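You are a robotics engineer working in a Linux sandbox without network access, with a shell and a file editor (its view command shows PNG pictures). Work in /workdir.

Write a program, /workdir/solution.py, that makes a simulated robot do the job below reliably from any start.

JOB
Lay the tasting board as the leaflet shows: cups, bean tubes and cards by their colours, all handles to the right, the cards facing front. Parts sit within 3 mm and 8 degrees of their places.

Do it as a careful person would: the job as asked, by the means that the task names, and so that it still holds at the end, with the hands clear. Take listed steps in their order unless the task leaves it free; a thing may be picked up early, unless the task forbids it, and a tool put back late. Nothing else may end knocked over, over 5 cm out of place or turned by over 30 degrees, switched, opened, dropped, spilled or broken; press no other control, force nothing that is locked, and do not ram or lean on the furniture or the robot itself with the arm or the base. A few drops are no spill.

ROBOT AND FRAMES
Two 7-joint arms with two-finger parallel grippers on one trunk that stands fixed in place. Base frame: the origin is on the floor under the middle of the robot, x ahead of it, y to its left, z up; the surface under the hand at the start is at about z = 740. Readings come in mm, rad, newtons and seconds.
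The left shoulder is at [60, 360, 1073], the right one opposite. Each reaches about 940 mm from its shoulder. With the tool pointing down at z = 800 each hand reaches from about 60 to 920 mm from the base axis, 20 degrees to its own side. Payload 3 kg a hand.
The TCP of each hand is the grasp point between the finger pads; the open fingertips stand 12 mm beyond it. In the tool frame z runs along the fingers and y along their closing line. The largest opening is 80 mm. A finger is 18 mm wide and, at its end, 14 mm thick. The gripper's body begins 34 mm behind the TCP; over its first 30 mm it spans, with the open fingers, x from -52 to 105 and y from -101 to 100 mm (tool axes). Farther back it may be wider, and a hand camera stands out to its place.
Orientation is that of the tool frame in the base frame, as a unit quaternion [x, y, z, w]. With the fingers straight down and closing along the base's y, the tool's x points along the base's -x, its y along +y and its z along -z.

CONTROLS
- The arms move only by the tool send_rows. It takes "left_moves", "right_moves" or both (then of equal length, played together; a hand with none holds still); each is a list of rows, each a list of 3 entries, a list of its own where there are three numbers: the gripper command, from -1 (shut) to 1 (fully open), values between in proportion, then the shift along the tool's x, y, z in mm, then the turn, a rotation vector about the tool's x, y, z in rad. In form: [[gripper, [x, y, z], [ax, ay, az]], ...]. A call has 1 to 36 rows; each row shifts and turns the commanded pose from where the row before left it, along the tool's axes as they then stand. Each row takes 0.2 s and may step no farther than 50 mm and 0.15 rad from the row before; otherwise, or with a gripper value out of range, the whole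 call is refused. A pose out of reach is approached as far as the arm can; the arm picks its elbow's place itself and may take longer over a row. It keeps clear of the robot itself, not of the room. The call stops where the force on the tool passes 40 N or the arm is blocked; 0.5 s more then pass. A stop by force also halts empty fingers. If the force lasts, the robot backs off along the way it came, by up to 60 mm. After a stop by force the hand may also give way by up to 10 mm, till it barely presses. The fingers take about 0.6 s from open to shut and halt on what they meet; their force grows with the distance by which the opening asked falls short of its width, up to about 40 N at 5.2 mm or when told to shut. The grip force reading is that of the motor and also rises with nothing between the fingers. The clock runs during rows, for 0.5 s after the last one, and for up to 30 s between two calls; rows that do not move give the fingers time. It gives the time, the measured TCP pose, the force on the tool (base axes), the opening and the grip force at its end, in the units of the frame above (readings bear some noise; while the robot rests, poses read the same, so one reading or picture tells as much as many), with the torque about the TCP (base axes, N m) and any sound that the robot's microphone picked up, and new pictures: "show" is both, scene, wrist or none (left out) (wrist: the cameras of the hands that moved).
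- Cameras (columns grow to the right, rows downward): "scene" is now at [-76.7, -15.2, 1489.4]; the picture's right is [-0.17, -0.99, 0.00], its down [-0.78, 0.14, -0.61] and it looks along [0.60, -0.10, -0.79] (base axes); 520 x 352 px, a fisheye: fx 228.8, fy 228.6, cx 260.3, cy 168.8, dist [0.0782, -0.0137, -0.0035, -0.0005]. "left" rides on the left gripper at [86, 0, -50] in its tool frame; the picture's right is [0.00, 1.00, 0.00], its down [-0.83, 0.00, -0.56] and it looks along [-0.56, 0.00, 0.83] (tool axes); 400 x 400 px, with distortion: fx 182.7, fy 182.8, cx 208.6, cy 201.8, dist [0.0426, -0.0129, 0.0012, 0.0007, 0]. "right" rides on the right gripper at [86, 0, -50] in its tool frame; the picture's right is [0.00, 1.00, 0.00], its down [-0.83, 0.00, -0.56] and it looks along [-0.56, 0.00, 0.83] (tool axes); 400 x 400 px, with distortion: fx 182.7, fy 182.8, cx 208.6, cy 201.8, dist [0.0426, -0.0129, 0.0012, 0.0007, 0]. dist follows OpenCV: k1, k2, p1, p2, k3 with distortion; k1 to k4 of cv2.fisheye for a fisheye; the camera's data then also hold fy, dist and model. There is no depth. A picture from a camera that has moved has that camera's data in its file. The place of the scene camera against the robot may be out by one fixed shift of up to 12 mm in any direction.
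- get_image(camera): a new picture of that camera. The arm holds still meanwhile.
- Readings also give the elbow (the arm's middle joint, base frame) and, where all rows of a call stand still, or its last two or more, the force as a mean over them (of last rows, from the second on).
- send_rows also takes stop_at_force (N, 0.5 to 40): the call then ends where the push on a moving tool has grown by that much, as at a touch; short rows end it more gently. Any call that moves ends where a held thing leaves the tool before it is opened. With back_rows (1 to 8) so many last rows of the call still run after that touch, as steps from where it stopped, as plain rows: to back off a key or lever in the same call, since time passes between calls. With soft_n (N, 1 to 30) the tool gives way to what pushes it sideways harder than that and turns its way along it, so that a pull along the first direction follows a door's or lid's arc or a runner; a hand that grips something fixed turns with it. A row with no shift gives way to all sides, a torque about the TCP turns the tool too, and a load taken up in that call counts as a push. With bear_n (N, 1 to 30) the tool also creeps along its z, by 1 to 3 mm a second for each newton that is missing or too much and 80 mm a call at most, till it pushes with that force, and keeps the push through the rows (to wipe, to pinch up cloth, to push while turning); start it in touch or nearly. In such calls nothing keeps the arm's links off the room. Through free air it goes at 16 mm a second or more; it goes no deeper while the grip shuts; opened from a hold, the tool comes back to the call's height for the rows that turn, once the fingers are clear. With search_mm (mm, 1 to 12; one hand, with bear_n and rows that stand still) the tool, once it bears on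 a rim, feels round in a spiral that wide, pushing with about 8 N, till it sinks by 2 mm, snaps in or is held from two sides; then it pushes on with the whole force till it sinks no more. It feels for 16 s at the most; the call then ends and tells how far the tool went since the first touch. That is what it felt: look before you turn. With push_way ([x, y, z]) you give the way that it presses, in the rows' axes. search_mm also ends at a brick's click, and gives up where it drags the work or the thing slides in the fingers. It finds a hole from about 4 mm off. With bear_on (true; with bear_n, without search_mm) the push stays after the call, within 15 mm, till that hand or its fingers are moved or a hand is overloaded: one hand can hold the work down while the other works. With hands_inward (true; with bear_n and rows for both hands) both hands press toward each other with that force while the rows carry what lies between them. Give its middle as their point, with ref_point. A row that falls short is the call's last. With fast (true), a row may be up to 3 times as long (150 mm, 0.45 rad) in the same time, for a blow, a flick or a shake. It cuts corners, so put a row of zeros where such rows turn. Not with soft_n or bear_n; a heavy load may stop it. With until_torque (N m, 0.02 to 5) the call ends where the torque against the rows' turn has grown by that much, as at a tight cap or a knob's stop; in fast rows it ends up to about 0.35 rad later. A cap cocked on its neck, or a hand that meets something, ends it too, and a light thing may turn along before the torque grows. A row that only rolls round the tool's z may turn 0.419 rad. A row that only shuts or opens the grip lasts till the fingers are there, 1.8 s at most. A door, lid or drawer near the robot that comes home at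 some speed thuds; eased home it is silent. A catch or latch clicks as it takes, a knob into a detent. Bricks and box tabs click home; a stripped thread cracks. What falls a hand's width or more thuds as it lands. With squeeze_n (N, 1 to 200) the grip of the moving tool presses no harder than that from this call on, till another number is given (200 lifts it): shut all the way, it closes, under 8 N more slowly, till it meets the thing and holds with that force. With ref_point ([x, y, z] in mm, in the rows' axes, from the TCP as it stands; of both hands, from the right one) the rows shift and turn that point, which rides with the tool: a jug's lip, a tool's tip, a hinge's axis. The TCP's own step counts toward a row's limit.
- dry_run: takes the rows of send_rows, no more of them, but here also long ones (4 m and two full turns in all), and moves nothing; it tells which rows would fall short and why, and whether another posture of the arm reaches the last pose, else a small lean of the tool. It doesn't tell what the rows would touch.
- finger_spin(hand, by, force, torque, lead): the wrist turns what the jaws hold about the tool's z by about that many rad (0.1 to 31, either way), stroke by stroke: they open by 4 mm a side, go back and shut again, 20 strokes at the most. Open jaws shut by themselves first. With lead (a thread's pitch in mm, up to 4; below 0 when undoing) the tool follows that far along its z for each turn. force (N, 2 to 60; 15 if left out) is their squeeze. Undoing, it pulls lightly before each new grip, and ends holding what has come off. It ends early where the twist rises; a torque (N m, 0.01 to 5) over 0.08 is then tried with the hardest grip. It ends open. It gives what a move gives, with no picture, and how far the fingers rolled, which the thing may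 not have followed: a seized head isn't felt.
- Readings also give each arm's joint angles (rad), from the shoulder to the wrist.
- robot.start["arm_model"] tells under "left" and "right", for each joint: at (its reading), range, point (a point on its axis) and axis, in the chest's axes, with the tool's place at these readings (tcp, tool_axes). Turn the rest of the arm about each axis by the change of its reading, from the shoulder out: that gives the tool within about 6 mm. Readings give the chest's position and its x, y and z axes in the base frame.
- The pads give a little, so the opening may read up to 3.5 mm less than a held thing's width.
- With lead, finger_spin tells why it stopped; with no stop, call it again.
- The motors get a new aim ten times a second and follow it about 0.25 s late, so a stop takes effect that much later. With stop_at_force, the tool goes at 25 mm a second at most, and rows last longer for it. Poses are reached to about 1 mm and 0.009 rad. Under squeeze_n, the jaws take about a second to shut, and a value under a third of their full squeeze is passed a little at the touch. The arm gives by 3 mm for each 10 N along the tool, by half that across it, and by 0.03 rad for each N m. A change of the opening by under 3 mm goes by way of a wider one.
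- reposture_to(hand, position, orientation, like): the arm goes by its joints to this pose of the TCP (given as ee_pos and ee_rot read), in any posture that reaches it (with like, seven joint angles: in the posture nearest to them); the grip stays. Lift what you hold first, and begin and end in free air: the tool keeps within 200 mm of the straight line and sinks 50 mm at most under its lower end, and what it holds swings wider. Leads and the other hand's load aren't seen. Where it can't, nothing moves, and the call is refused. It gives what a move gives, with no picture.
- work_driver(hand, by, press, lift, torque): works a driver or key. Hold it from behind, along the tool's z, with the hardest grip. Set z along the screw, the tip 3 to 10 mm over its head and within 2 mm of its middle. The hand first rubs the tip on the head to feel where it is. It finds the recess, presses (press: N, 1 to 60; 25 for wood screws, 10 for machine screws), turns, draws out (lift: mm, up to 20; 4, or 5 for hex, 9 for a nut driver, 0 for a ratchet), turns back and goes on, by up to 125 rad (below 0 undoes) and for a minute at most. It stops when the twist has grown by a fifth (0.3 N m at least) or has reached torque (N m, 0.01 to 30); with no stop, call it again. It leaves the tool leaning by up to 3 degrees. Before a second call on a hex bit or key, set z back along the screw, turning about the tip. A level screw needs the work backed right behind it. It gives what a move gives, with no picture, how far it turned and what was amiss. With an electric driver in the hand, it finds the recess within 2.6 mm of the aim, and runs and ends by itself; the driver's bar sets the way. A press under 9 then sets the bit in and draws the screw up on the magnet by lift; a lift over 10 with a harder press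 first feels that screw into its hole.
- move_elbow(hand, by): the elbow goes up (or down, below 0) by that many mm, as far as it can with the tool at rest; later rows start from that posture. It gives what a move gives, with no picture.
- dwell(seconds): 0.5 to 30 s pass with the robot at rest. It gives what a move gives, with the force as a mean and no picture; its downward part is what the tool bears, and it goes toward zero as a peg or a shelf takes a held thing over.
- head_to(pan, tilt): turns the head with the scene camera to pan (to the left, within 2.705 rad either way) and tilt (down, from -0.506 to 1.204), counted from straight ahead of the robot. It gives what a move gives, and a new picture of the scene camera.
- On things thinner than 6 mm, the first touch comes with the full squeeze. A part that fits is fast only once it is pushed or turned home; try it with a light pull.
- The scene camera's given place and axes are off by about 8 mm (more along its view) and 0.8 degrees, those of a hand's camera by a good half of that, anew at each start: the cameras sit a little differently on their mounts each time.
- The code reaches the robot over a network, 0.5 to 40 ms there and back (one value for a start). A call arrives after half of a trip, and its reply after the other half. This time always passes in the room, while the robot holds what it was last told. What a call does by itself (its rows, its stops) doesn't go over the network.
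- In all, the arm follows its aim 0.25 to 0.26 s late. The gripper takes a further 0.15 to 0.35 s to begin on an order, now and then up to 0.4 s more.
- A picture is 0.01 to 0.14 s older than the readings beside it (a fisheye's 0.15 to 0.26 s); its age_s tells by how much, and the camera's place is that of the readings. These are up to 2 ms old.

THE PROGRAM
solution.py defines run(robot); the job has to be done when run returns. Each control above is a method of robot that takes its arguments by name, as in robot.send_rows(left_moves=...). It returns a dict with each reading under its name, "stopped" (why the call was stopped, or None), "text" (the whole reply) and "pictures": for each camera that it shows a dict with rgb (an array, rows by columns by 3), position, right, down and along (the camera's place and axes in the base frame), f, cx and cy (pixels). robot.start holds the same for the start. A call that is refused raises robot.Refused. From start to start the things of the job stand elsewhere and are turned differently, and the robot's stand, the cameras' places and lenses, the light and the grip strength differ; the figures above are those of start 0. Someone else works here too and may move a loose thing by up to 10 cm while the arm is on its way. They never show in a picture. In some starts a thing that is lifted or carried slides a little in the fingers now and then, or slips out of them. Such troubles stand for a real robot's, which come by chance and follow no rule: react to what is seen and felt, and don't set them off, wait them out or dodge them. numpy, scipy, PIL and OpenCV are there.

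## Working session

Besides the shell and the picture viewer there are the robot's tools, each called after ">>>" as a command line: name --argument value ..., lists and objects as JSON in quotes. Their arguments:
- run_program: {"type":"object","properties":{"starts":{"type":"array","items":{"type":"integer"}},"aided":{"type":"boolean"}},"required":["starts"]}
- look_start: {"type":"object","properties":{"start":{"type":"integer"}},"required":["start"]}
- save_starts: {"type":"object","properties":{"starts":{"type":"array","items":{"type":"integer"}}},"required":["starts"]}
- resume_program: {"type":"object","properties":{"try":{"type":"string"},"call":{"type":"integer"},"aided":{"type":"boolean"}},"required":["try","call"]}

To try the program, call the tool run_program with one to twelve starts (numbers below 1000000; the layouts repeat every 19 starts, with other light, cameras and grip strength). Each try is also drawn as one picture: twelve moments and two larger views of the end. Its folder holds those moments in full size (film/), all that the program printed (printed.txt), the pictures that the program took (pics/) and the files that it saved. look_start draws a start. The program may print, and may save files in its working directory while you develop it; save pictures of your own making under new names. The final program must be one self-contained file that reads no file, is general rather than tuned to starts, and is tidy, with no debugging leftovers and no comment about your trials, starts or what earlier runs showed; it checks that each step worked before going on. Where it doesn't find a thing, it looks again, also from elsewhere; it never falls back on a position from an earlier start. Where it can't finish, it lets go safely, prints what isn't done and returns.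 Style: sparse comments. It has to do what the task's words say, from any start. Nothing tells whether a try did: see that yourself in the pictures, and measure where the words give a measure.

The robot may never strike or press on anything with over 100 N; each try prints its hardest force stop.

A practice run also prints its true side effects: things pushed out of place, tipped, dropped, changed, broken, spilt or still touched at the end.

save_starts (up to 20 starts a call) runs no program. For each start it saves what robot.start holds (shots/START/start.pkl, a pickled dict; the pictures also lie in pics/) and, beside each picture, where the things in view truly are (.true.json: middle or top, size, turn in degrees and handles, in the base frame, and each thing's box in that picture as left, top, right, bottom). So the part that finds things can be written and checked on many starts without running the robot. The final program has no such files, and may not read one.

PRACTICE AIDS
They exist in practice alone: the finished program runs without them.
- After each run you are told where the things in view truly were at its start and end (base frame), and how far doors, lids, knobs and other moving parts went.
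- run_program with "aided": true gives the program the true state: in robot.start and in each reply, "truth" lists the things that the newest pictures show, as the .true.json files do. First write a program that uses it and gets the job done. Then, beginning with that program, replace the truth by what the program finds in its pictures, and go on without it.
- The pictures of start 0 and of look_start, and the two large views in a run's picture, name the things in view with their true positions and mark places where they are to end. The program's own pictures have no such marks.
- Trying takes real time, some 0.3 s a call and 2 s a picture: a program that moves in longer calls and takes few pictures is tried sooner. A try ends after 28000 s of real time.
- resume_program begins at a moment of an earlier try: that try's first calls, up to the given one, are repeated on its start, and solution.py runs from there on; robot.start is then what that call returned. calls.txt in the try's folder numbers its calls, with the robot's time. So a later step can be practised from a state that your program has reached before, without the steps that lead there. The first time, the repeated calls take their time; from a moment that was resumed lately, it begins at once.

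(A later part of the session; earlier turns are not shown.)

```bash
cd /workdir && wc -l src/* && cat mk.sh && df -h . | tail -1 && cat src/a_head.py src/b_things.py
```

```text
  127 src/a_head.py
  122 src/b_things.py
  210 src/c_arm.py
  228 src/d_view.py
  243 src/e_find.py
  253 src/f_scene.py
  309 src/g_plan.py
  449 src/h_job.py
 1941 total
#!/bin/bash
# mk.sh [extra files]: builds solution.py (and clean.py for the offline tools)
cd /workdir && cat src/*.py > clean.py && cat src/*.py "$@" > solution.py && python -c "import solution" && wc -l solution.py
/dev/vda        252G   11G   71G  14% /
"""Lays the tasting board in the leaflet's order: cards, tubes, glasses, sugar dish, cups, spoons.

Lengths are in mm, angles in degrees, poses are 4 x 4 matrices in the base frame.
The board's frame lies in the middle of its top, x to its right and y to its back.
"""
import itertools
from contextlib import suppress
from dataclasses import dataclass
from functools import cached_property, partial

import cv2
import numpy as np
from scipy import ndimage
from scipy.optimize import least_squares
from scipy.spatial import cKDTree
from scipy.spatial.transform import Rotation


class Trouble(Exception):
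    """A step did not work."""


class EmptyHand(Trouble):
    """The fingers closed on nothing, or lost what they held."""


class SeatMissed(Trouble):
    """The board may no longer be where it was."""


# ---------------------------------------------------------------- geometry

def norm(v):
    return np.linalg.norm(v, axis=-1)


def unit(v):
    return v / np.maximum(norm(v), 1e-9)[..., None]


def wrap(angle):
    return (angle + 180) % 360 - 180


def shift(x=0.0, y=0.0, z=0.0):
    v = np.stack(np.broadcast_arrays(x, y, z), -1)
    T = np.tile(np.eye(4), v.shape[:-1] + (1, 1))
    T[..., :3, 3] = v
    return T


def turn(x=0.0, y=0.0, z=0.0):
    v = np.stack(np.broadcast_arrays(x, y, z), -1)
    T = np.tile(np.eye(4), v.shape[:-1] + (1, 1))
    T[..., :3, :3] = Rotation.from_rotvec(v.reshape(-1, 3), degrees=True).as_matrix().reshape(v.shape + (3,))
    return T


def inv(T):
    return np.linalg.inv(T)


def apply(T, points):
    return points @ np.swapaxes(T[..., :3, :3], -1, -2) + T[..., None, :3, 3]


def rotvec(T):
    return Rotation.from_matrix(T[..., :3, :3]).as_rotvec(degrees=True)


def heading(T):
    return np.degrees(np.arctan2(T[..., 1, 0] - T[..., 0, 1], T[..., 0, 0] + T[..., 1, 1]))


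def lean(T):
    return np.degrees(np.arccos(np.clip(T[..., 2, 2], -1, 1)))


def gap(A, B):
    return norm(A[..., :3, 3] - B[..., :3, 3])


def blend(A, B, share):
    step = inv(A) @ B
    return A @ shift(*share * step[:3, 3]) @ turn(*share * rotvec(step))


def grid(*axes):
    return np.stack(np.meshgrid(*axes, indexing="ij"), -1).reshape(-1, len(axes)).astype(float)


def spaced(lo, hi, step):
    return np.linspace(lo, hi, int(np.ceil(abs(hi - lo) / step)) + 1)


def ring(radius, z, count):
    a = (np.arange(count) + 0.5) * 2 * np.pi / count
    return np.c_[radius * np.cos(a), radius * np.sin(a), np.full(count, float(z))]


def maximise(value, spread, stages, count=160, prior=0.004):
    """Cross-entropy search, drawn towards zero by the prior; value(x, stage) rates many rows of parameters at once."""
    random = np.random.default_rng(0)
    size = len(spread)
    mean, cov = np.zeros(size), np.eye(size)
    for stage in stages:
        x = random.multivariate_normal(mean, cov + 1e-5 * np.eye(size), count, method="cholesky")
        x[0] = mean
        x *= np.greater(spread, 0)
        best = x[np.argsort(prior * (x * x).sum(1) - value(x * spread, stage))[:count // 10]]
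        mean = np.average(best, 0, np.arange(len(best), 0, -1.0) ** 2)
        cov = 0.1 * cov + 0.9 * np.cov(best.T)
    return mean * spread


def best_of(results):
    return max(results, key=lambda result: result[1])


DOWN = turn(y=180)


def tool_pose(position, yaw=0.0, pitch=0.0):
    """Fingers down; a positive pitch points them away from the camera's side."""
    return shift(*position) @ turn(z=yaw) @ DOWN @ turn(y=-pitch)


# ---------------------------------------------------------------- the board and its parts

TABLE_ABOUT = 740.0
BOARD_HALF = np.array([200.0, 105.0])
BOARD_THICK = 24.0
MAT_THICK = 8.0
REST_THICK = 16.0
COLUMNS = {"red": -136.0, "green": -28.0, "blue": 80.0}
ORDER = ("card", "tube", "glass", "dish", "cup", "spoon")
COLOURED = ("card", "tube", "cup")
SPINS_FREELY = ("tube", "glass", "dish")

# A part's frame lies at its foot with z up; x runs along a card or towards a handle, and a card faces -y.
SEATS = {"card": (0, 82, -14), "tube": (28, 30, -18), "glass": (-22, 30, -10),
         "dish": (84, -38, -10), "cup": (-6, -38, -10), "spoon": (0, -87, -2.5)}
HEIGHT = {"card": 62, "tube": 86, "glass": 72, "dish": 42, "cup": 52, "spoon": 5.5}
PROFILE = {"tube": ((0, 86), (11, 11)), "glass": ((0, 72), (19.5, 23.2)),
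           "dish": ((0, 42), (21.5, 25)), "cup": ((0, 15, 32, 52), (17, 22, 25.5, 27.5))}
CUP_HANDLE = grid([30, 35, 40, 45], [-3.5, 3.5], spaced(24, 48, 6))
BOWL = np.concatenate([ring(r, 0, round(50 * r)) for r in spaced(0.1, 0.8, 0.1)]) * [13.5, 9, 0] - [33, 0, 0]
RIM_RINGS = np.array([ring(r, 5.5, 24) for r in (0.6, 0.92, 1.22)]) * [13.5, 9, 1] - [33, 0, 0]
NECK = np.array([grid(spaced(-15, 1, 2), [y], [3]) for y in (-6, 0, 6)])
TURNED_OVER = shift(z=6) @ turn(x=180)      # a spoon, about its length


def radius(kind, z):
    return np.interp(z, *PROFILE[kind])


def surface(kind):
    if kind == "card":
        return grid(spaced(-30, 30, 6), [-1, 1], spaced(0, 62, 7))
    if kind == "spoon":
        return np.r_[grid(spaced(-20, 46, 6), [-3, 3], [1, 4]), ring(1, 6, 12) * [13, 8.5, 1] - [33, 0, 0], [[-33, 0, 0]]]
    top = HEIGHT[kind]
    rings = [ring(radius(kind, z), z, int(radius(kind, z) * 0.9)) for z in spaced(0, top, 10)]
    rings += [ring(radius(kind, top) / 2, z, 6) for z in (0, top)]
    return np.concatenate(rings + [CUP_HANDLE] * (kind == "cup"))


SURFACE = {kind: surface(kind) for kind in ORDER}
HOLDERS = {"card": grid(spaced(-31, 31, 6), [-8, 0, 8], [10]), "tube": np.r_[ring(15, 18, 16), ring(15, 9, 16)],
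           "spoon": grid([-36, -28, 32, 40], [-12, 0, 12], [0])}


def middle(kind):
    return shift(z=HEIGHT[kind] / 2)


def lowest(kind, pose):
    return apply(pose, SURFACE[kind])[:, 2].min()


def resting(kind, attitude):
    """The part's pose in that attitude, on a level surface and with its middle over the origin."""
    T = attitude @ inv(middle(kind))
    return shift(z=-lowest(kind, T)) @ T


def fallen(kind):
    if kind == "card":
        return [resting(kind, turn(x=side)) for side in (-90, 90)]
    if kind == "spoon":
        return [TURNED_OVER]
    taper = np.degrees(np.arctan2(radius(kind, HEIGHT[kind]) - radius(kind, 0), HEIGHT[kind]))
    return [resting(kind, turn(y=90 - taper) @ turn(z=spin)) for spin in ((-62, 62) if kind == "cup" else (0,))]


FALLEN = {kind: fallen(kind) for kind in ORDER}
LEANING_CARD = [resting("card", turn(x=26) @ turn(z=spin) @ T) for spin in range(0, 360, 90) for T in FALLEN["card"]]
ON_OTHER_EDGES = [resting("card", turn(y=angle)) for angle in (-90, 90, 180)]


def stands(kind, pose):
    """A card may stand on any of its edges."""
    return abs(pose[2, 1]) < 0.5 if kind == "card" else lean(pose) < 30


def is_face_down(kind, pose):
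    return kind == "spoon" and pose[2, 2] < 0


def levelled(kind, pose):
    """The pose turned about the part's middle into the nearest attitude in which it can rest."""
    up = pose[2, :3]
    ups = np.array([T[2, :3] for T in [np.eye(4)] + FALLEN[kind] + ON_OTHER_EDGES * (kind == "card")])
    if kind in SPINS_FREELY:
        ups = np.c_[np.outer(norm(ups[:, :2]), unit(up[:2])), ups[:, 2]]
    wanted = ups[(ups @ up).argmax()]
    angle = np.degrees(np.arccos(min(wanted @ up, 1)))
    return pose @ middle(kind) @ turn(*unit(np.cross(wanted, up)) * angle) @ inv(middle(kind))


@dataclass(eq=False)
class Part:
    kind: str
    colour: str = None
    pose: np.ndarray = None         # None while it is not known where the part is
    last_seen: np.ndarray = None    # the room that a lost part filled, which the hands keep out of
    trust: float = 1.0              # grows each time that several views confirm a pose that a single one put in doubt

    def __str__(self):
        return f"{self.colour} {self.kind}" if self.colour else self.kind

    @property
    def paint(self):
        return "pale" if self.kind == "spoon" else self.colour

    def points(self):
        return apply(self.pose, SURFACE[self.kind])

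    def centre(self):
        return (self.pose @ middle(self.kind))[:3, 3]


def deviation(kind, pose, wanted):
    """Distance and angle between two poses of a part; a card is taken at its slot, in which it may lean."""
    point = shift(z=7) if kind == "card" else middle(kind)
    error = inv(wanted @ point) @ pose @ point
    return norm(error[:3, 3]), lean(error) if kind in SPINS_FREELY else norm(rotvec(error))
```

```bash
cd /workdir && cat src/c_arm.py src/d_view.py
```

```text
# ---------------------------------------------------------------- arms

SIDE = {"left": 1, "right": -1}
CAMERA_AT = np.array([86.0, 0.0, -50.0])
CAMERA_AXIS = np.array([-0.5623, 0.0, 0.8269])
FULL_OPENING = 80.0
OUT_OF_REACH = "out of reach"

# Palm, rear box, camera, its stalk and the wrist, as boxes in the tool frame.
HAND_BOXES = np.array([[[-20, -102, -112], [20, 102, -35]], [[-53, -18, -86], [-20, 18, -46]],
                       [[74, -16, -86], [112, 16, -48]], [[20, -6, -100], [74, 6, -68]],
                       [[-70, -92, -165], [48, 48, -108]], [[-65, -65, -290], [65, 65, -165]]], float)


def box_skin(lo, hi, step):
    points = grid(*(spaced(a, b, step) for a, b in zip(lo, hi)))
    return points[((points == lo) | (points == hi)).any(1)]


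HAND_SKIN = np.concatenate([box_skin(*box, step) for box, step in zip(HAND_BOXES, (21, 21, 21, 32, 45, 65))])


def finger_skin(opening):
    half = opening / 2
    return np.concatenate([grid([-9, 9], [s * half, s * (half + thick)], [z])
                           for s in (-1, 1) for z, thick in ((12, 14.5), (-5, 20), (-23, 26))])


def box_distance(offset, half):
    return norm(np.maximum(np.abs(offset) - half, 0))


def clearance(tool, points, opening):
    """Least distance to the points from the hand's body, and from its fingers."""
    q = (points - tool[:3, 3]) @ tool[:3, :3]
    q = q[(np.abs(q[:, 0] - 22) < 115) & (np.abs(q[:, 1]) < 125) & (q[:, 2] < 35)]
    body = box_distance(q[:, None] - HAND_BOXES.mean(1), np.ptp(HAND_BOXES, axis=1) / 2)
    half = np.c_[np.full(len(q), 9.5), np.interp(q[:, 2], [-23, 12], [13, 7.3]), np.full(len(q), 23.5)]
    fingers = box_distance(np.c_[q[:, 0], np.abs(q[:, 1]) - opening / 2 - half[:, 1], q[:, 2] + 11.5], half)
    return body.min(initial=23), fingers.min(initial=23)


def wound(p):
    """Tool poses from rows of position, yaw and tilt."""
    x, y, z, yaw, roll, pitch = np.moveaxis(p, -1, 0)
    return shift(x, y, z) @ turn(z=yaw) @ DOWN @ turn(roll, pitch)


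def paced(line, step):
    """Tool poses along a line of unwound poses, one a row, with a soft start and end."""
    legs = np.diff(line, axis=0)
    rows = np.r_[0, np.cumsum(np.maximum(norm(legs[:, :3]) / step, (np.abs(legs[:, 3]) + norm(legs[:, 4:])) / 8))]
    for count in itertools.count(1):
        speeds = np.minimum(np.minimum(np.arange(count), np.arange(count)[::-1]) + 1, 3) / 3
        if speeds.sum() >= rows[-1]:
            at = np.cumsum(speeds) / speeds.sum() * rows[-1]
            return list(wound(np.stack([np.interp(at, rows, column) for column in line.T], 1)))


class Arm:
    def __init__(self, robot, name):
        self.robot, self.name, self.side = robot, name, SIDE[name]
        self.shoulder = np.add(robot.start["chest position"], robot.start["arm_model"][name]["point"][0])
        self.home = tool_pose((340, 400 * self.side, TABLE_ABOUT + 590))
        self.reply = robot.start
        self.aim = self.pose()
        self.opening = FULL_OPENING
        self.load = None            # the part in the fingers
        self.held = None            # its pose in the tool frame
        self.gravity = None         # the way down in the tool frame when it was taken
        self.mount = np.eye(4)      # the camera's true pose in the frame of its given one
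        self.white = None           # the camera's colour cast

    def pose(self):
        T = shift(*self.reply[self.name + "_ee_pos"])
        T[:3, :3] = Rotation.from_quat(self.reply[self.name + "_ee_rot"]).as_matrix()
        return T

    def width(self):
        return self.reply[self.name + "_width"]

    def flange(self, tools):
        return tools[..., :3, 3] - 207 * tools[..., :3, 2] - self.shoulder

    def easiest_yaw(self, tools):
        flange = self.flange(tools)
        return np.degrees(np.arctan2(flange[..., 1], flange[..., 0])) - 45 * self.side

    def twist(self, tools):
        return wrap(heading(tools @ DOWN) - self.easiest_yaw(tools))

    def strain(self, tools):
        """A cost for each tool pose: 0 in easy reach, infinite where the arm cannot get."""
        flange, z = self.flange(tools), tools[..., :3, 2]
        reach = np.hypot(norm(np.cross(flange, z)) - 88, (flange * z).sum(-1))
        outward = (unit(flange[..., :2]) * z[..., :2]).sum(-1)
        excess = np.maximum([(reach - 665) / 42, (360 - norm(flange)) / 55, (outward - 0.6) / 0.22], 0)
        cost = (excess ** 2).sum(0) + np.maximum(np.abs(self.twist(tools)) / 35 - 3.4, 0) ** 2
        return np.where((excess > 1).any(0), np.inf, cost + 5 * np.maximum(outward - 0.4, 0))

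    def unwound(self, start, end):
        """Two poses as rows of position, yaw and tilt, with the yaw counted the way the wrist can turn."""
        ends = np.array([start, end])
        yaw = self.easiest_yaw(ends) + self.twist(ends)
        if abs(wrap(yaw[1] - yaw[0])) < 25:
            yaw[1] = yaw[0] + wrap(yaw[1] - yaw[0])
        return np.c_[ends[:, :3, 3], yaw, rotvec(inv(turn(z=yaw) @ DOWN) @ ends)[:, :2]]

    def rows(self, poses):
        """Rows through the poses, rounded as the robot rounds them, and the aim that they end at."""
        grip = float(np.clip(self.opening / 40 - 1, -1, 1))
        aim, rows = self.aim, []
        for pose in poses:
            step = inv(aim) @ pose
            move, spin = step[:3, 3].round(1), np.radians(rotvec(step)).round(3)
            rows.append([grip, move.tolist(), spin.tolist()])
            aim = aim @ shift(*move) @ turn(*np.degrees(spin))
        return {self.name + "_moves": rows}, aim

    def can_reach(self, *tools):
        """Asks the robot whether the hand could go through these poses from where it is."""
        lines = (self.unwound(a, b) for a, b in zip((self.aim,) + tools, tools))
        poses = [T for line in lines for T in wound(np.linspace(*line, 4)[1:])]
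        try:
            return "would fall short" not in self.robot.dry_run(**self.rows(poses)[0])["text"]
        except self.robot.Refused:
            return False

    def follow(self, poses, **options):
        """Runs through the poses, one a row; returns why it was stopped, if it was."""
        for first in range(0, len(poses), 36):
            rows, aim = self.rows(poses[first:first + 36])
            self.reply = self.robot.send_rows(**rows, **options)
            why = self.reply["stopped"] or (OUT_OF_REACH if OUT_OF_REACH in self.reply["text"] else None)
            self.aim = self.pose() if why else aim
            if why:
                return why
        return None

    def run(self, poses):
        why = self.follow(poses + poses[-1:])
        if why:
            raise Trouble(f"the {self.name} arm stopped: {why}")

    def move(self, goal, step=44.0):
        self.run(paced(self.unwound(self.aim, goal), step))

    def legs(self, line):
        """Cuts a line of unwound poses into pieces over which the elbow creeps but little."""
        steps, twist = np.diff(line, axis=0), np.abs(self.twist(wound(line)))
        creep = norm(steps[:, 4:]) / 40 + np.diff(np.maximum(twist, 110)).clip(0) / 22
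        if self.load is None:
            creep += norm(steps[:, :3]) / 400 + np.abs(np.diff(twist)) / 250
        creep = np.cumsum(creep)
        cuts = np.unique(np.r_[0, np.searchsorted(creep, spaced(0, creep[-1], 1)[1:-1]) + 1, len(steps)])
        return [line[first:last + 1] for first, last in zip(cuts, cuts[1:])]

    def raise_elbow(self):
        """The elbow creeps sideways as the arm moves, and could meet a wall."""
        across = unit(np.cross([0, 0, 1], self.flange(self.aim)))
        if abs((self.reply[self.name + "_elbow"] - self.shoulder) @ across) > 70:
            self.reply = self.robot.move_elbow(hand=self.name, by=200)

    def unwind_wrist(self):
        """A wrist that has rolled over on the way back from pointing outward soon runs into its stops."""
        roll, bend = self.reply[self.name + "_joint angles"][4:6]
        if abs(roll) > 1.9 and bend < -0.25:
            self.follow(list(shift(z=spaced(20, 160, 20)) @ self.aim))
            with suppress(self.robot.Refused):
                self.reply = self.robot.reposture_to(hand=self.name, position=self.home[:3, 3].tolist(),
                                                     orientation=Rotation.from_matrix(self.home[:3, :3]).as_quat().tolist(),
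                                                     like=self.robot.start[self.name + "_joint angles"])
                self.aim = self.pose()

    def set_fingers(self, opening):
        self.opening = opening
        for _ in range(3):
            if not self.follow([self.aim] * 3):
                return

    def settle(self, target, tolerance=0.5, **options):
        """Trims the aim sideways until the measured place is the target's."""
        for _ in range(4):
            error = target[:2, 3] - self.pose()[:2, 3]
            if norm(error) < tolerance:
                return
            self.follow([shift(*np.clip(0.7 * error, -3, 3)) @ self.aim], **options)

    def feel_down(self, height, force=4.0, step=4.0):
        """Lowers the hand to that height or till it touches, slowly at the end; returns why it was stopped, if it was."""
        way = max(self.pose()[2, 3] - height, 0.1)
        quick = max(way - 5, 0)
        drops = np.r_[spaced(0, quick, step)[1:], spaced(quick, way, 1.3)[1:]]
        return self.follow(list(shift(z=-drops) @ self.aim), stop_at_force=force)

    def viewpoint(self, target, height, yaw=0.0, pitch=-20.0):
        """A tool pose in reach whose camera looks at the target from that height."""
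        T = tool_pose((0, 0, 0), yaw, pitch)
        axis = T[:3, :3] @ CAMERA_AXIS
        T[:3, 3] = target + axis * height / axis[2] - T[:3, :3] @ CAMERA_AT
        for _ in range(60):
            if self.strain(T) < 0.5:
                break
            T[:2, 3] += 12 * unit(self.shoulder[:2] + (450, 0) - T[:2, 3])
        return T

    def look(self):
        return View(self.robot.get_image(camera=self.name)["pictures"][self.name], self)


# ---------------------------------------------------------------- pictures

def blur(image, sigma):
    return cv2.GaussianBlur(image, (0, 0), sigma)


def disc(radius):
    return cv2.getStructuringElement(cv2.MORPH_ELLIPSE, (2 * round(radius) + 1,) * 2)


def sample(image, uv, method=cv2.INTER_LINEAR):
    count = uv.size // 2
    flat = np.zeros((count // 1024 + 1, 1024, 2), np.float32)
    flat.reshape(-1, 2)[:count] = uv.reshape(-1, 2)
    values = cv2.remap(image, flat, None, method, borderMode=cv2.BORDER_REPLICATE)
    return values.reshape(-1, *image.shape[2:])[:count].reshape(uv.shape[:-1] + image.shape[2:])


def packed(layer):
    """One byte a value, for the layers that are kept."""
    return np.clip(layer * 64 + 128.5, 0, 255).astype(np.uint8)


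def unpacked(values):
    return values / np.float32(64) - 2


def chroma(rgb):
    """Redness and blueness, whatever the brightness."""
    ln = np.log(rgb + 4)
    return ln[..., ::2] - ln[..., 1:2]


class View:
    """A hand camera's picture; it follows the arm's current estimate of the camera's mount."""

    def __init__(self, picture, arm):
        self.arm, self.tool, self.width = arm, arm.pose(), arm.width()
        self.pixels = picture["rgb"]
        self.given = shift(*picture["position"])
        self.given[:3, :3] = np.stack([picture["right"], picture["down"], picture["along"]], 1)
        self.optics = [float(v) for v in (picture["f"], picture["fy"], picture["cx"] - 0.5, picture["cy"] - 0.5,
                                          *picture["dist"][:4])]
        self.mask_fingers()

    @property
    def rgb(self):
        return self.pixels.astype(np.float32)

    @property
    def camera(self):
        return self.given @ self.arm.mount

    def lens(self, x, y, z):
        fx, fy, cx, cy, k1, k2, p1, p2 = self.optics
        z = np.maximum(z, 0.01)
        x, y = x / z, y / z
        r2 = np.minimum(x * x + y * y, 3)
        gain = 1 + r2 * (k1 + k2 * r2) + 2 * p1 * np.clip(y, -2, 2) + 2 * p2 * np.clip(x, -2, 2)
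        return np.stack([(x * gain + p2 * r2) * fx + cx, (y * gain + p1 * r2) * fy + cy], -1)

    def project(self, points):
        camera = self.camera
        return self.lens(*np.moveaxis((points - camera[:3, 3]) @ camera[:3, :3], -1, 0))

    def mask_fingers(self):
        inner = self.width / 2
        solids = [grid([-20, 20], [-100, 100], [-34])]
        for side in (-1, 1):
            solids.append(grid([-9.5, 9.5], [side * (inner - 1), side * (inner + 15)], [-7, 12]))
            solids.append(np.r_[grid([-10, 10], [side * (inner + 6), side * (inner + 16)], [-4]),
                                grid([-11, 11], [side * (inner + 8), side * (inner + 27)], [-20, -36])])
        hand = np.zeros(self.pixels.shape[:2], np.uint8)
        for solid in solids:
            cv2.fillConvexPoly(hand, cv2.convexHull(self.project(apply(self.tool, solid)).round().astype(np.int32)), 1)
        hand = cv2.dilate(hand, disc(12 if self.arm.white is None else 2))
        self.free = np.pad(1 - hand[3:-3, 3:-3], 3)

    def sees(self, uv):
        return sample(self.free, uv, cv2.INTER_NEAREST) > 0

    @cached_property
    def ridges(self):
        """Edges as doubled-angle vectors of even strength, sharp and in two degrees of blur."""
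        ln = np.log(self.rgb + 12)
        layers = np.dstack([blur(ln.mean(2), 0.8), blur(ln[..., ::2] - ln[..., 1:2], 1.1)])
        gx, gy = cv2.Scharr(layers, -1, 1, 0), cv2.Scharr(layers, -1, 0, 1)
        field = np.dstack([(gx * gx - gy * gy).sum(2), 2 * (gx * gy).sum(2)])
        energy = norm(field)
        field *= (self.free / (blur(cv2.dilate(energy, np.ones((5, 5))), 1) + 9 * np.percentile(energy, 25)))[..., None]
        field -= blur(field, 4)
        return packed(field * 1.4), packed(blur(field, 1.0) * 2.0), packed(blur(field, 1.8) * 3.2)

    @cached_property
    def paints(self):
        a, b = np.moveaxis(chroma(blur(self.rgb, 0.6)) - self.arm.white, -1, 0).astype(np.float32)
        excess = {"red": np.minimum(a - 0.15, a + 1.5 * b - 0.08), "green": np.minimum(-a - 0.04, -b - 0.3 * a - 0.02),
                  "blue": np.minimum(b, 0.5 * b - a) - 0.09, "brown": 2 * np.minimum(-b - 0.6 * a - 0.08, a - 0.1),
                  "pale": 2.5 * (0.2 - np.maximum(np.abs(a), np.abs(b)))}
        return {colour: packed(np.clip(value / 0.2, 0, 1)) for colour, value in excess.items()}

    def paint(self, colour):
        return unpacked(self.paints[colour])

    def near_paint(self, colour):
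        return np.minimum(8 * blur(self.paint(colour), 8), 1)

    def glints(self):
        light = np.log(blur(self.rgb.min(2), 1.1) + 12)
        xx, yy, xy = (cv2.Sobel(light, -1, *order) for order in ((2, 0), (0, 2), (1, 1)))
        return blur(cv2.dilate(np.maximum(-(xx + yy) / 2 - np.hypot((xx - yy) / 2, xy), 0), disc(3)), 1.5)

    def warmth(self):
        return (chroma(self.rgb) - self.arm.white).astype(np.float32) @ np.float32([1, -1])

    def brightest(self):
        light = blur(self.rgb.mean(2), 1.5)
        return (light > 0.72 * np.percentile(light, 85)).astype(np.float32)


def overlay(views, layer, points):
    """The mean of a layer over the views that see each point, and how many do."""
    total = count = 0
    for view in views:
        uv = view.project(points)
        seen = view.sees(uv)
        total, count = total + (sample(layer(view), uv) * seen if seen.any() else 0.0 * seen), count + seen
    return total / np.maximum(count, 1), count


def agreement(views, points):
    """How alike the views show the bright spots among these points."""
    lights = [sample(view.rgb, uv).mean(1) ** 2 for view in views for uv in [view.project(points)] if view.sees(uv).all()]
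    return norm(sum((unit(light - light.mean()) for light in lights), np.zeros(len(points)))) / max(len(lights), 1)


# ---------------------------------------------------------------- the board's pose and the cameras' mounts

CELL = 4.0
FLOOR_PLAN = grid(np.arange(0, 1200, CELL), np.arange(-1000, 1000, CELL), [0]).reshape(300, 500, 3)


def cells(points):
    """Indices into a map of the floor plan."""
    return tuple(np.clip((points[..., k] - FLOOR_PLAN[0, 0, k]) / CELL + 0.5, 0, FLOOR_PLAN.shape[k] - 1).astype(int)
                 for k in (0, 1))


def board_edges():
    """Rows of point, outward normal and the colour contrast that falls across the edge."""
    contrast = {"red": (1, -0.5, -0.5), "green": (-1, 1, 0), "blue": (-1, 0, 1)}
    rows = []
    for s in (-1, 1):
        for colour, x in COLUMNS.items():
            rows += [(x + t, -68 + 4 * s, 0.3, 0, s, 0, *contrast[colour]) for t in spaced(-42, 42, 8)]
            rows += [(x + 46 * s, -68 + t, 0.3, s, 0, 0, *contrast[colour]) for t in (-1.2, 0, 1.2)]
            rows += [(x + t, 82 + 8.3 * s, 0.3, 0, s, 0, 0.2, 0.6, -0.8) for t in spaced(-26, 26, 9)]
            rows += [(x + 31.3 * s, 82 + t, 0.3, s, 0, 0, 0.2, 0.6, -0.8) for t in (-5.5, 5.5)]
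        rows += [(t, 105 * s, 0, 0, s, 0, -0.33, -0.33, -0.33) for t in spaced(-190, 190, 10)]
        rows += [(200 * s, t, 0, s, 0, 0, -0.33, -0.33, -0.33) for t in spaced(-95, 95, 10)]
    return np.array(rows, float)


BOARD_EDGES = board_edges()


def guess_board(views, height):
    """The reddest rectangle of the board's size, but for a half turn, and how much it stands out."""
    redness, count = overlay(views, lambda v: np.clip(chroma(v.rgb)[..., 0] - np.median(chroma(v.rgb)[..., 0]), -0.3, 0.3),
                             FLOOR_PLAN + (0, 0, height))
    window = grid(*[np.arange(-64, 65) * CELL] * 2, [0]).reshape(129, 129, 3)
    best = 0, None
    for yaw in range(0, 180, 3):
        outside = (np.abs(apply(turn(z=-yaw), window)[..., :2]) - BOARD_HALF).max(-1)
        inner, rim = (outside < 0) & (outside > -50), (outside >= 0) & (outside < 28)
        response = cv2.filter2D(redness, -1, inner / inner.sum() - rim / rim.sum())
        if response.max() > best[0]:
            best = response.max(), shift(*FLOOR_PLAN.reshape(-1, 3)[response.argmax(), :2], height) @ turn(z=yaw)
    return best[::-1]


def match_board(view, board, reach):
    points, normals = apply(board, BOARD_EDGES[:, :3]), BOARD_EDGES[:, 3:6] @ board[:3, :3].T
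    uv = view.project(points)
    along = unit(view.project(points + np.cross([0, 0, 0.5], normals)) - uv)
    across = along[:, ::-1] * [1, -1]
    across *= np.sign(((view.project(points + normals / 2) - uv) * across).sum(1, keepdims=True))
    s = np.arange(-reach - 2, reach + 2.01, 0.25)
    line = uv[:, None] + across[:, None] * s[:, None]
    profile = sum(sample(view.rgb, line + along[:, None] * k, cv2.INTER_CUBIC) for k in (-0.7, 0, 0.7)) / 3
    fall = -4 * ndimage.gaussian_filter1d((profile * BOARD_EDGES[:, None, 6:]).sum(-1), 3, axis=1, order=1)
    best = fall[:, 8:-8].argmax(1) + 8
    left, peak, right = (fall[np.arange(len(best)), best + k] for k in (-1, 0, 1))
    offset = s[best] + 0.125 * np.clip((left - right) / (left - 2 * peak + right - 1e-9), -1, 1)
    is_outline = BOARD_EDGES[:, 2] == 0
    usable = view.sees(uv) & (~is_outline | (((view.camera[:3, 3] - points) * normals).sum(1) < -5))
    found = usable & (peak > 3) & (peak >= np.maximum(left, right))
    return found, (uv + across * offset[:, None])[found], across[found], usable.sum()


def fit_board(views, board, arms=(), reaches=(10, 7, 5, 3, 2)):
    """Refines the board's pose, and the mounts of the given arms; also returns the share of edges that fit."""
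    for reach in reaches:
        matches = [match_board(view, board, reach) for view in views]
        mounts = [arm.mount for arm in arms]

        def place(x):
            for arm, mount, change in zip(arms, mounts, x[4:].reshape(-1, 6)):
                arm.mount = mount @ shift(*change[:3]) @ turn(*change[3:])
            return board @ shift(x[0], x[1], x[3] if arms else 0) @ turn(z=x[2])

        def residuals(x):
            points = apply(place(x), BOARD_EDGES[:, :3])
            errors = [((view.project(points[found]) - at) * across).sum(1)
                      for view, (found, at, across, _) in zip(views, matches)]
            return np.concatenate(errors + [0.02 * x])

        fit = least_squares(residuals, np.zeros(4 + 6 * len(arms)), loss="cauchy", f_scale=max(reach / 5, 0.5), max_nfev=25)
        board = place(fit.x)
    return board, (np.abs(fit.fun[:-len(fit.x)]) < 0.8).sum() / max(sum(m[3] for m in matches), 30)


def colour_cast(views, board):
    wood = apply(board, grid(spaced(-180, 180, 6), [-8, -4, 0, 60], [0]))
    colours = [sample(view.rgb, uv)[view.sees(uv)] for view in views for uv in [view.project(wood)]]
    return np.median(chroma(np.concatenate(colours)), 0) - (0.30, -0.16)
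```

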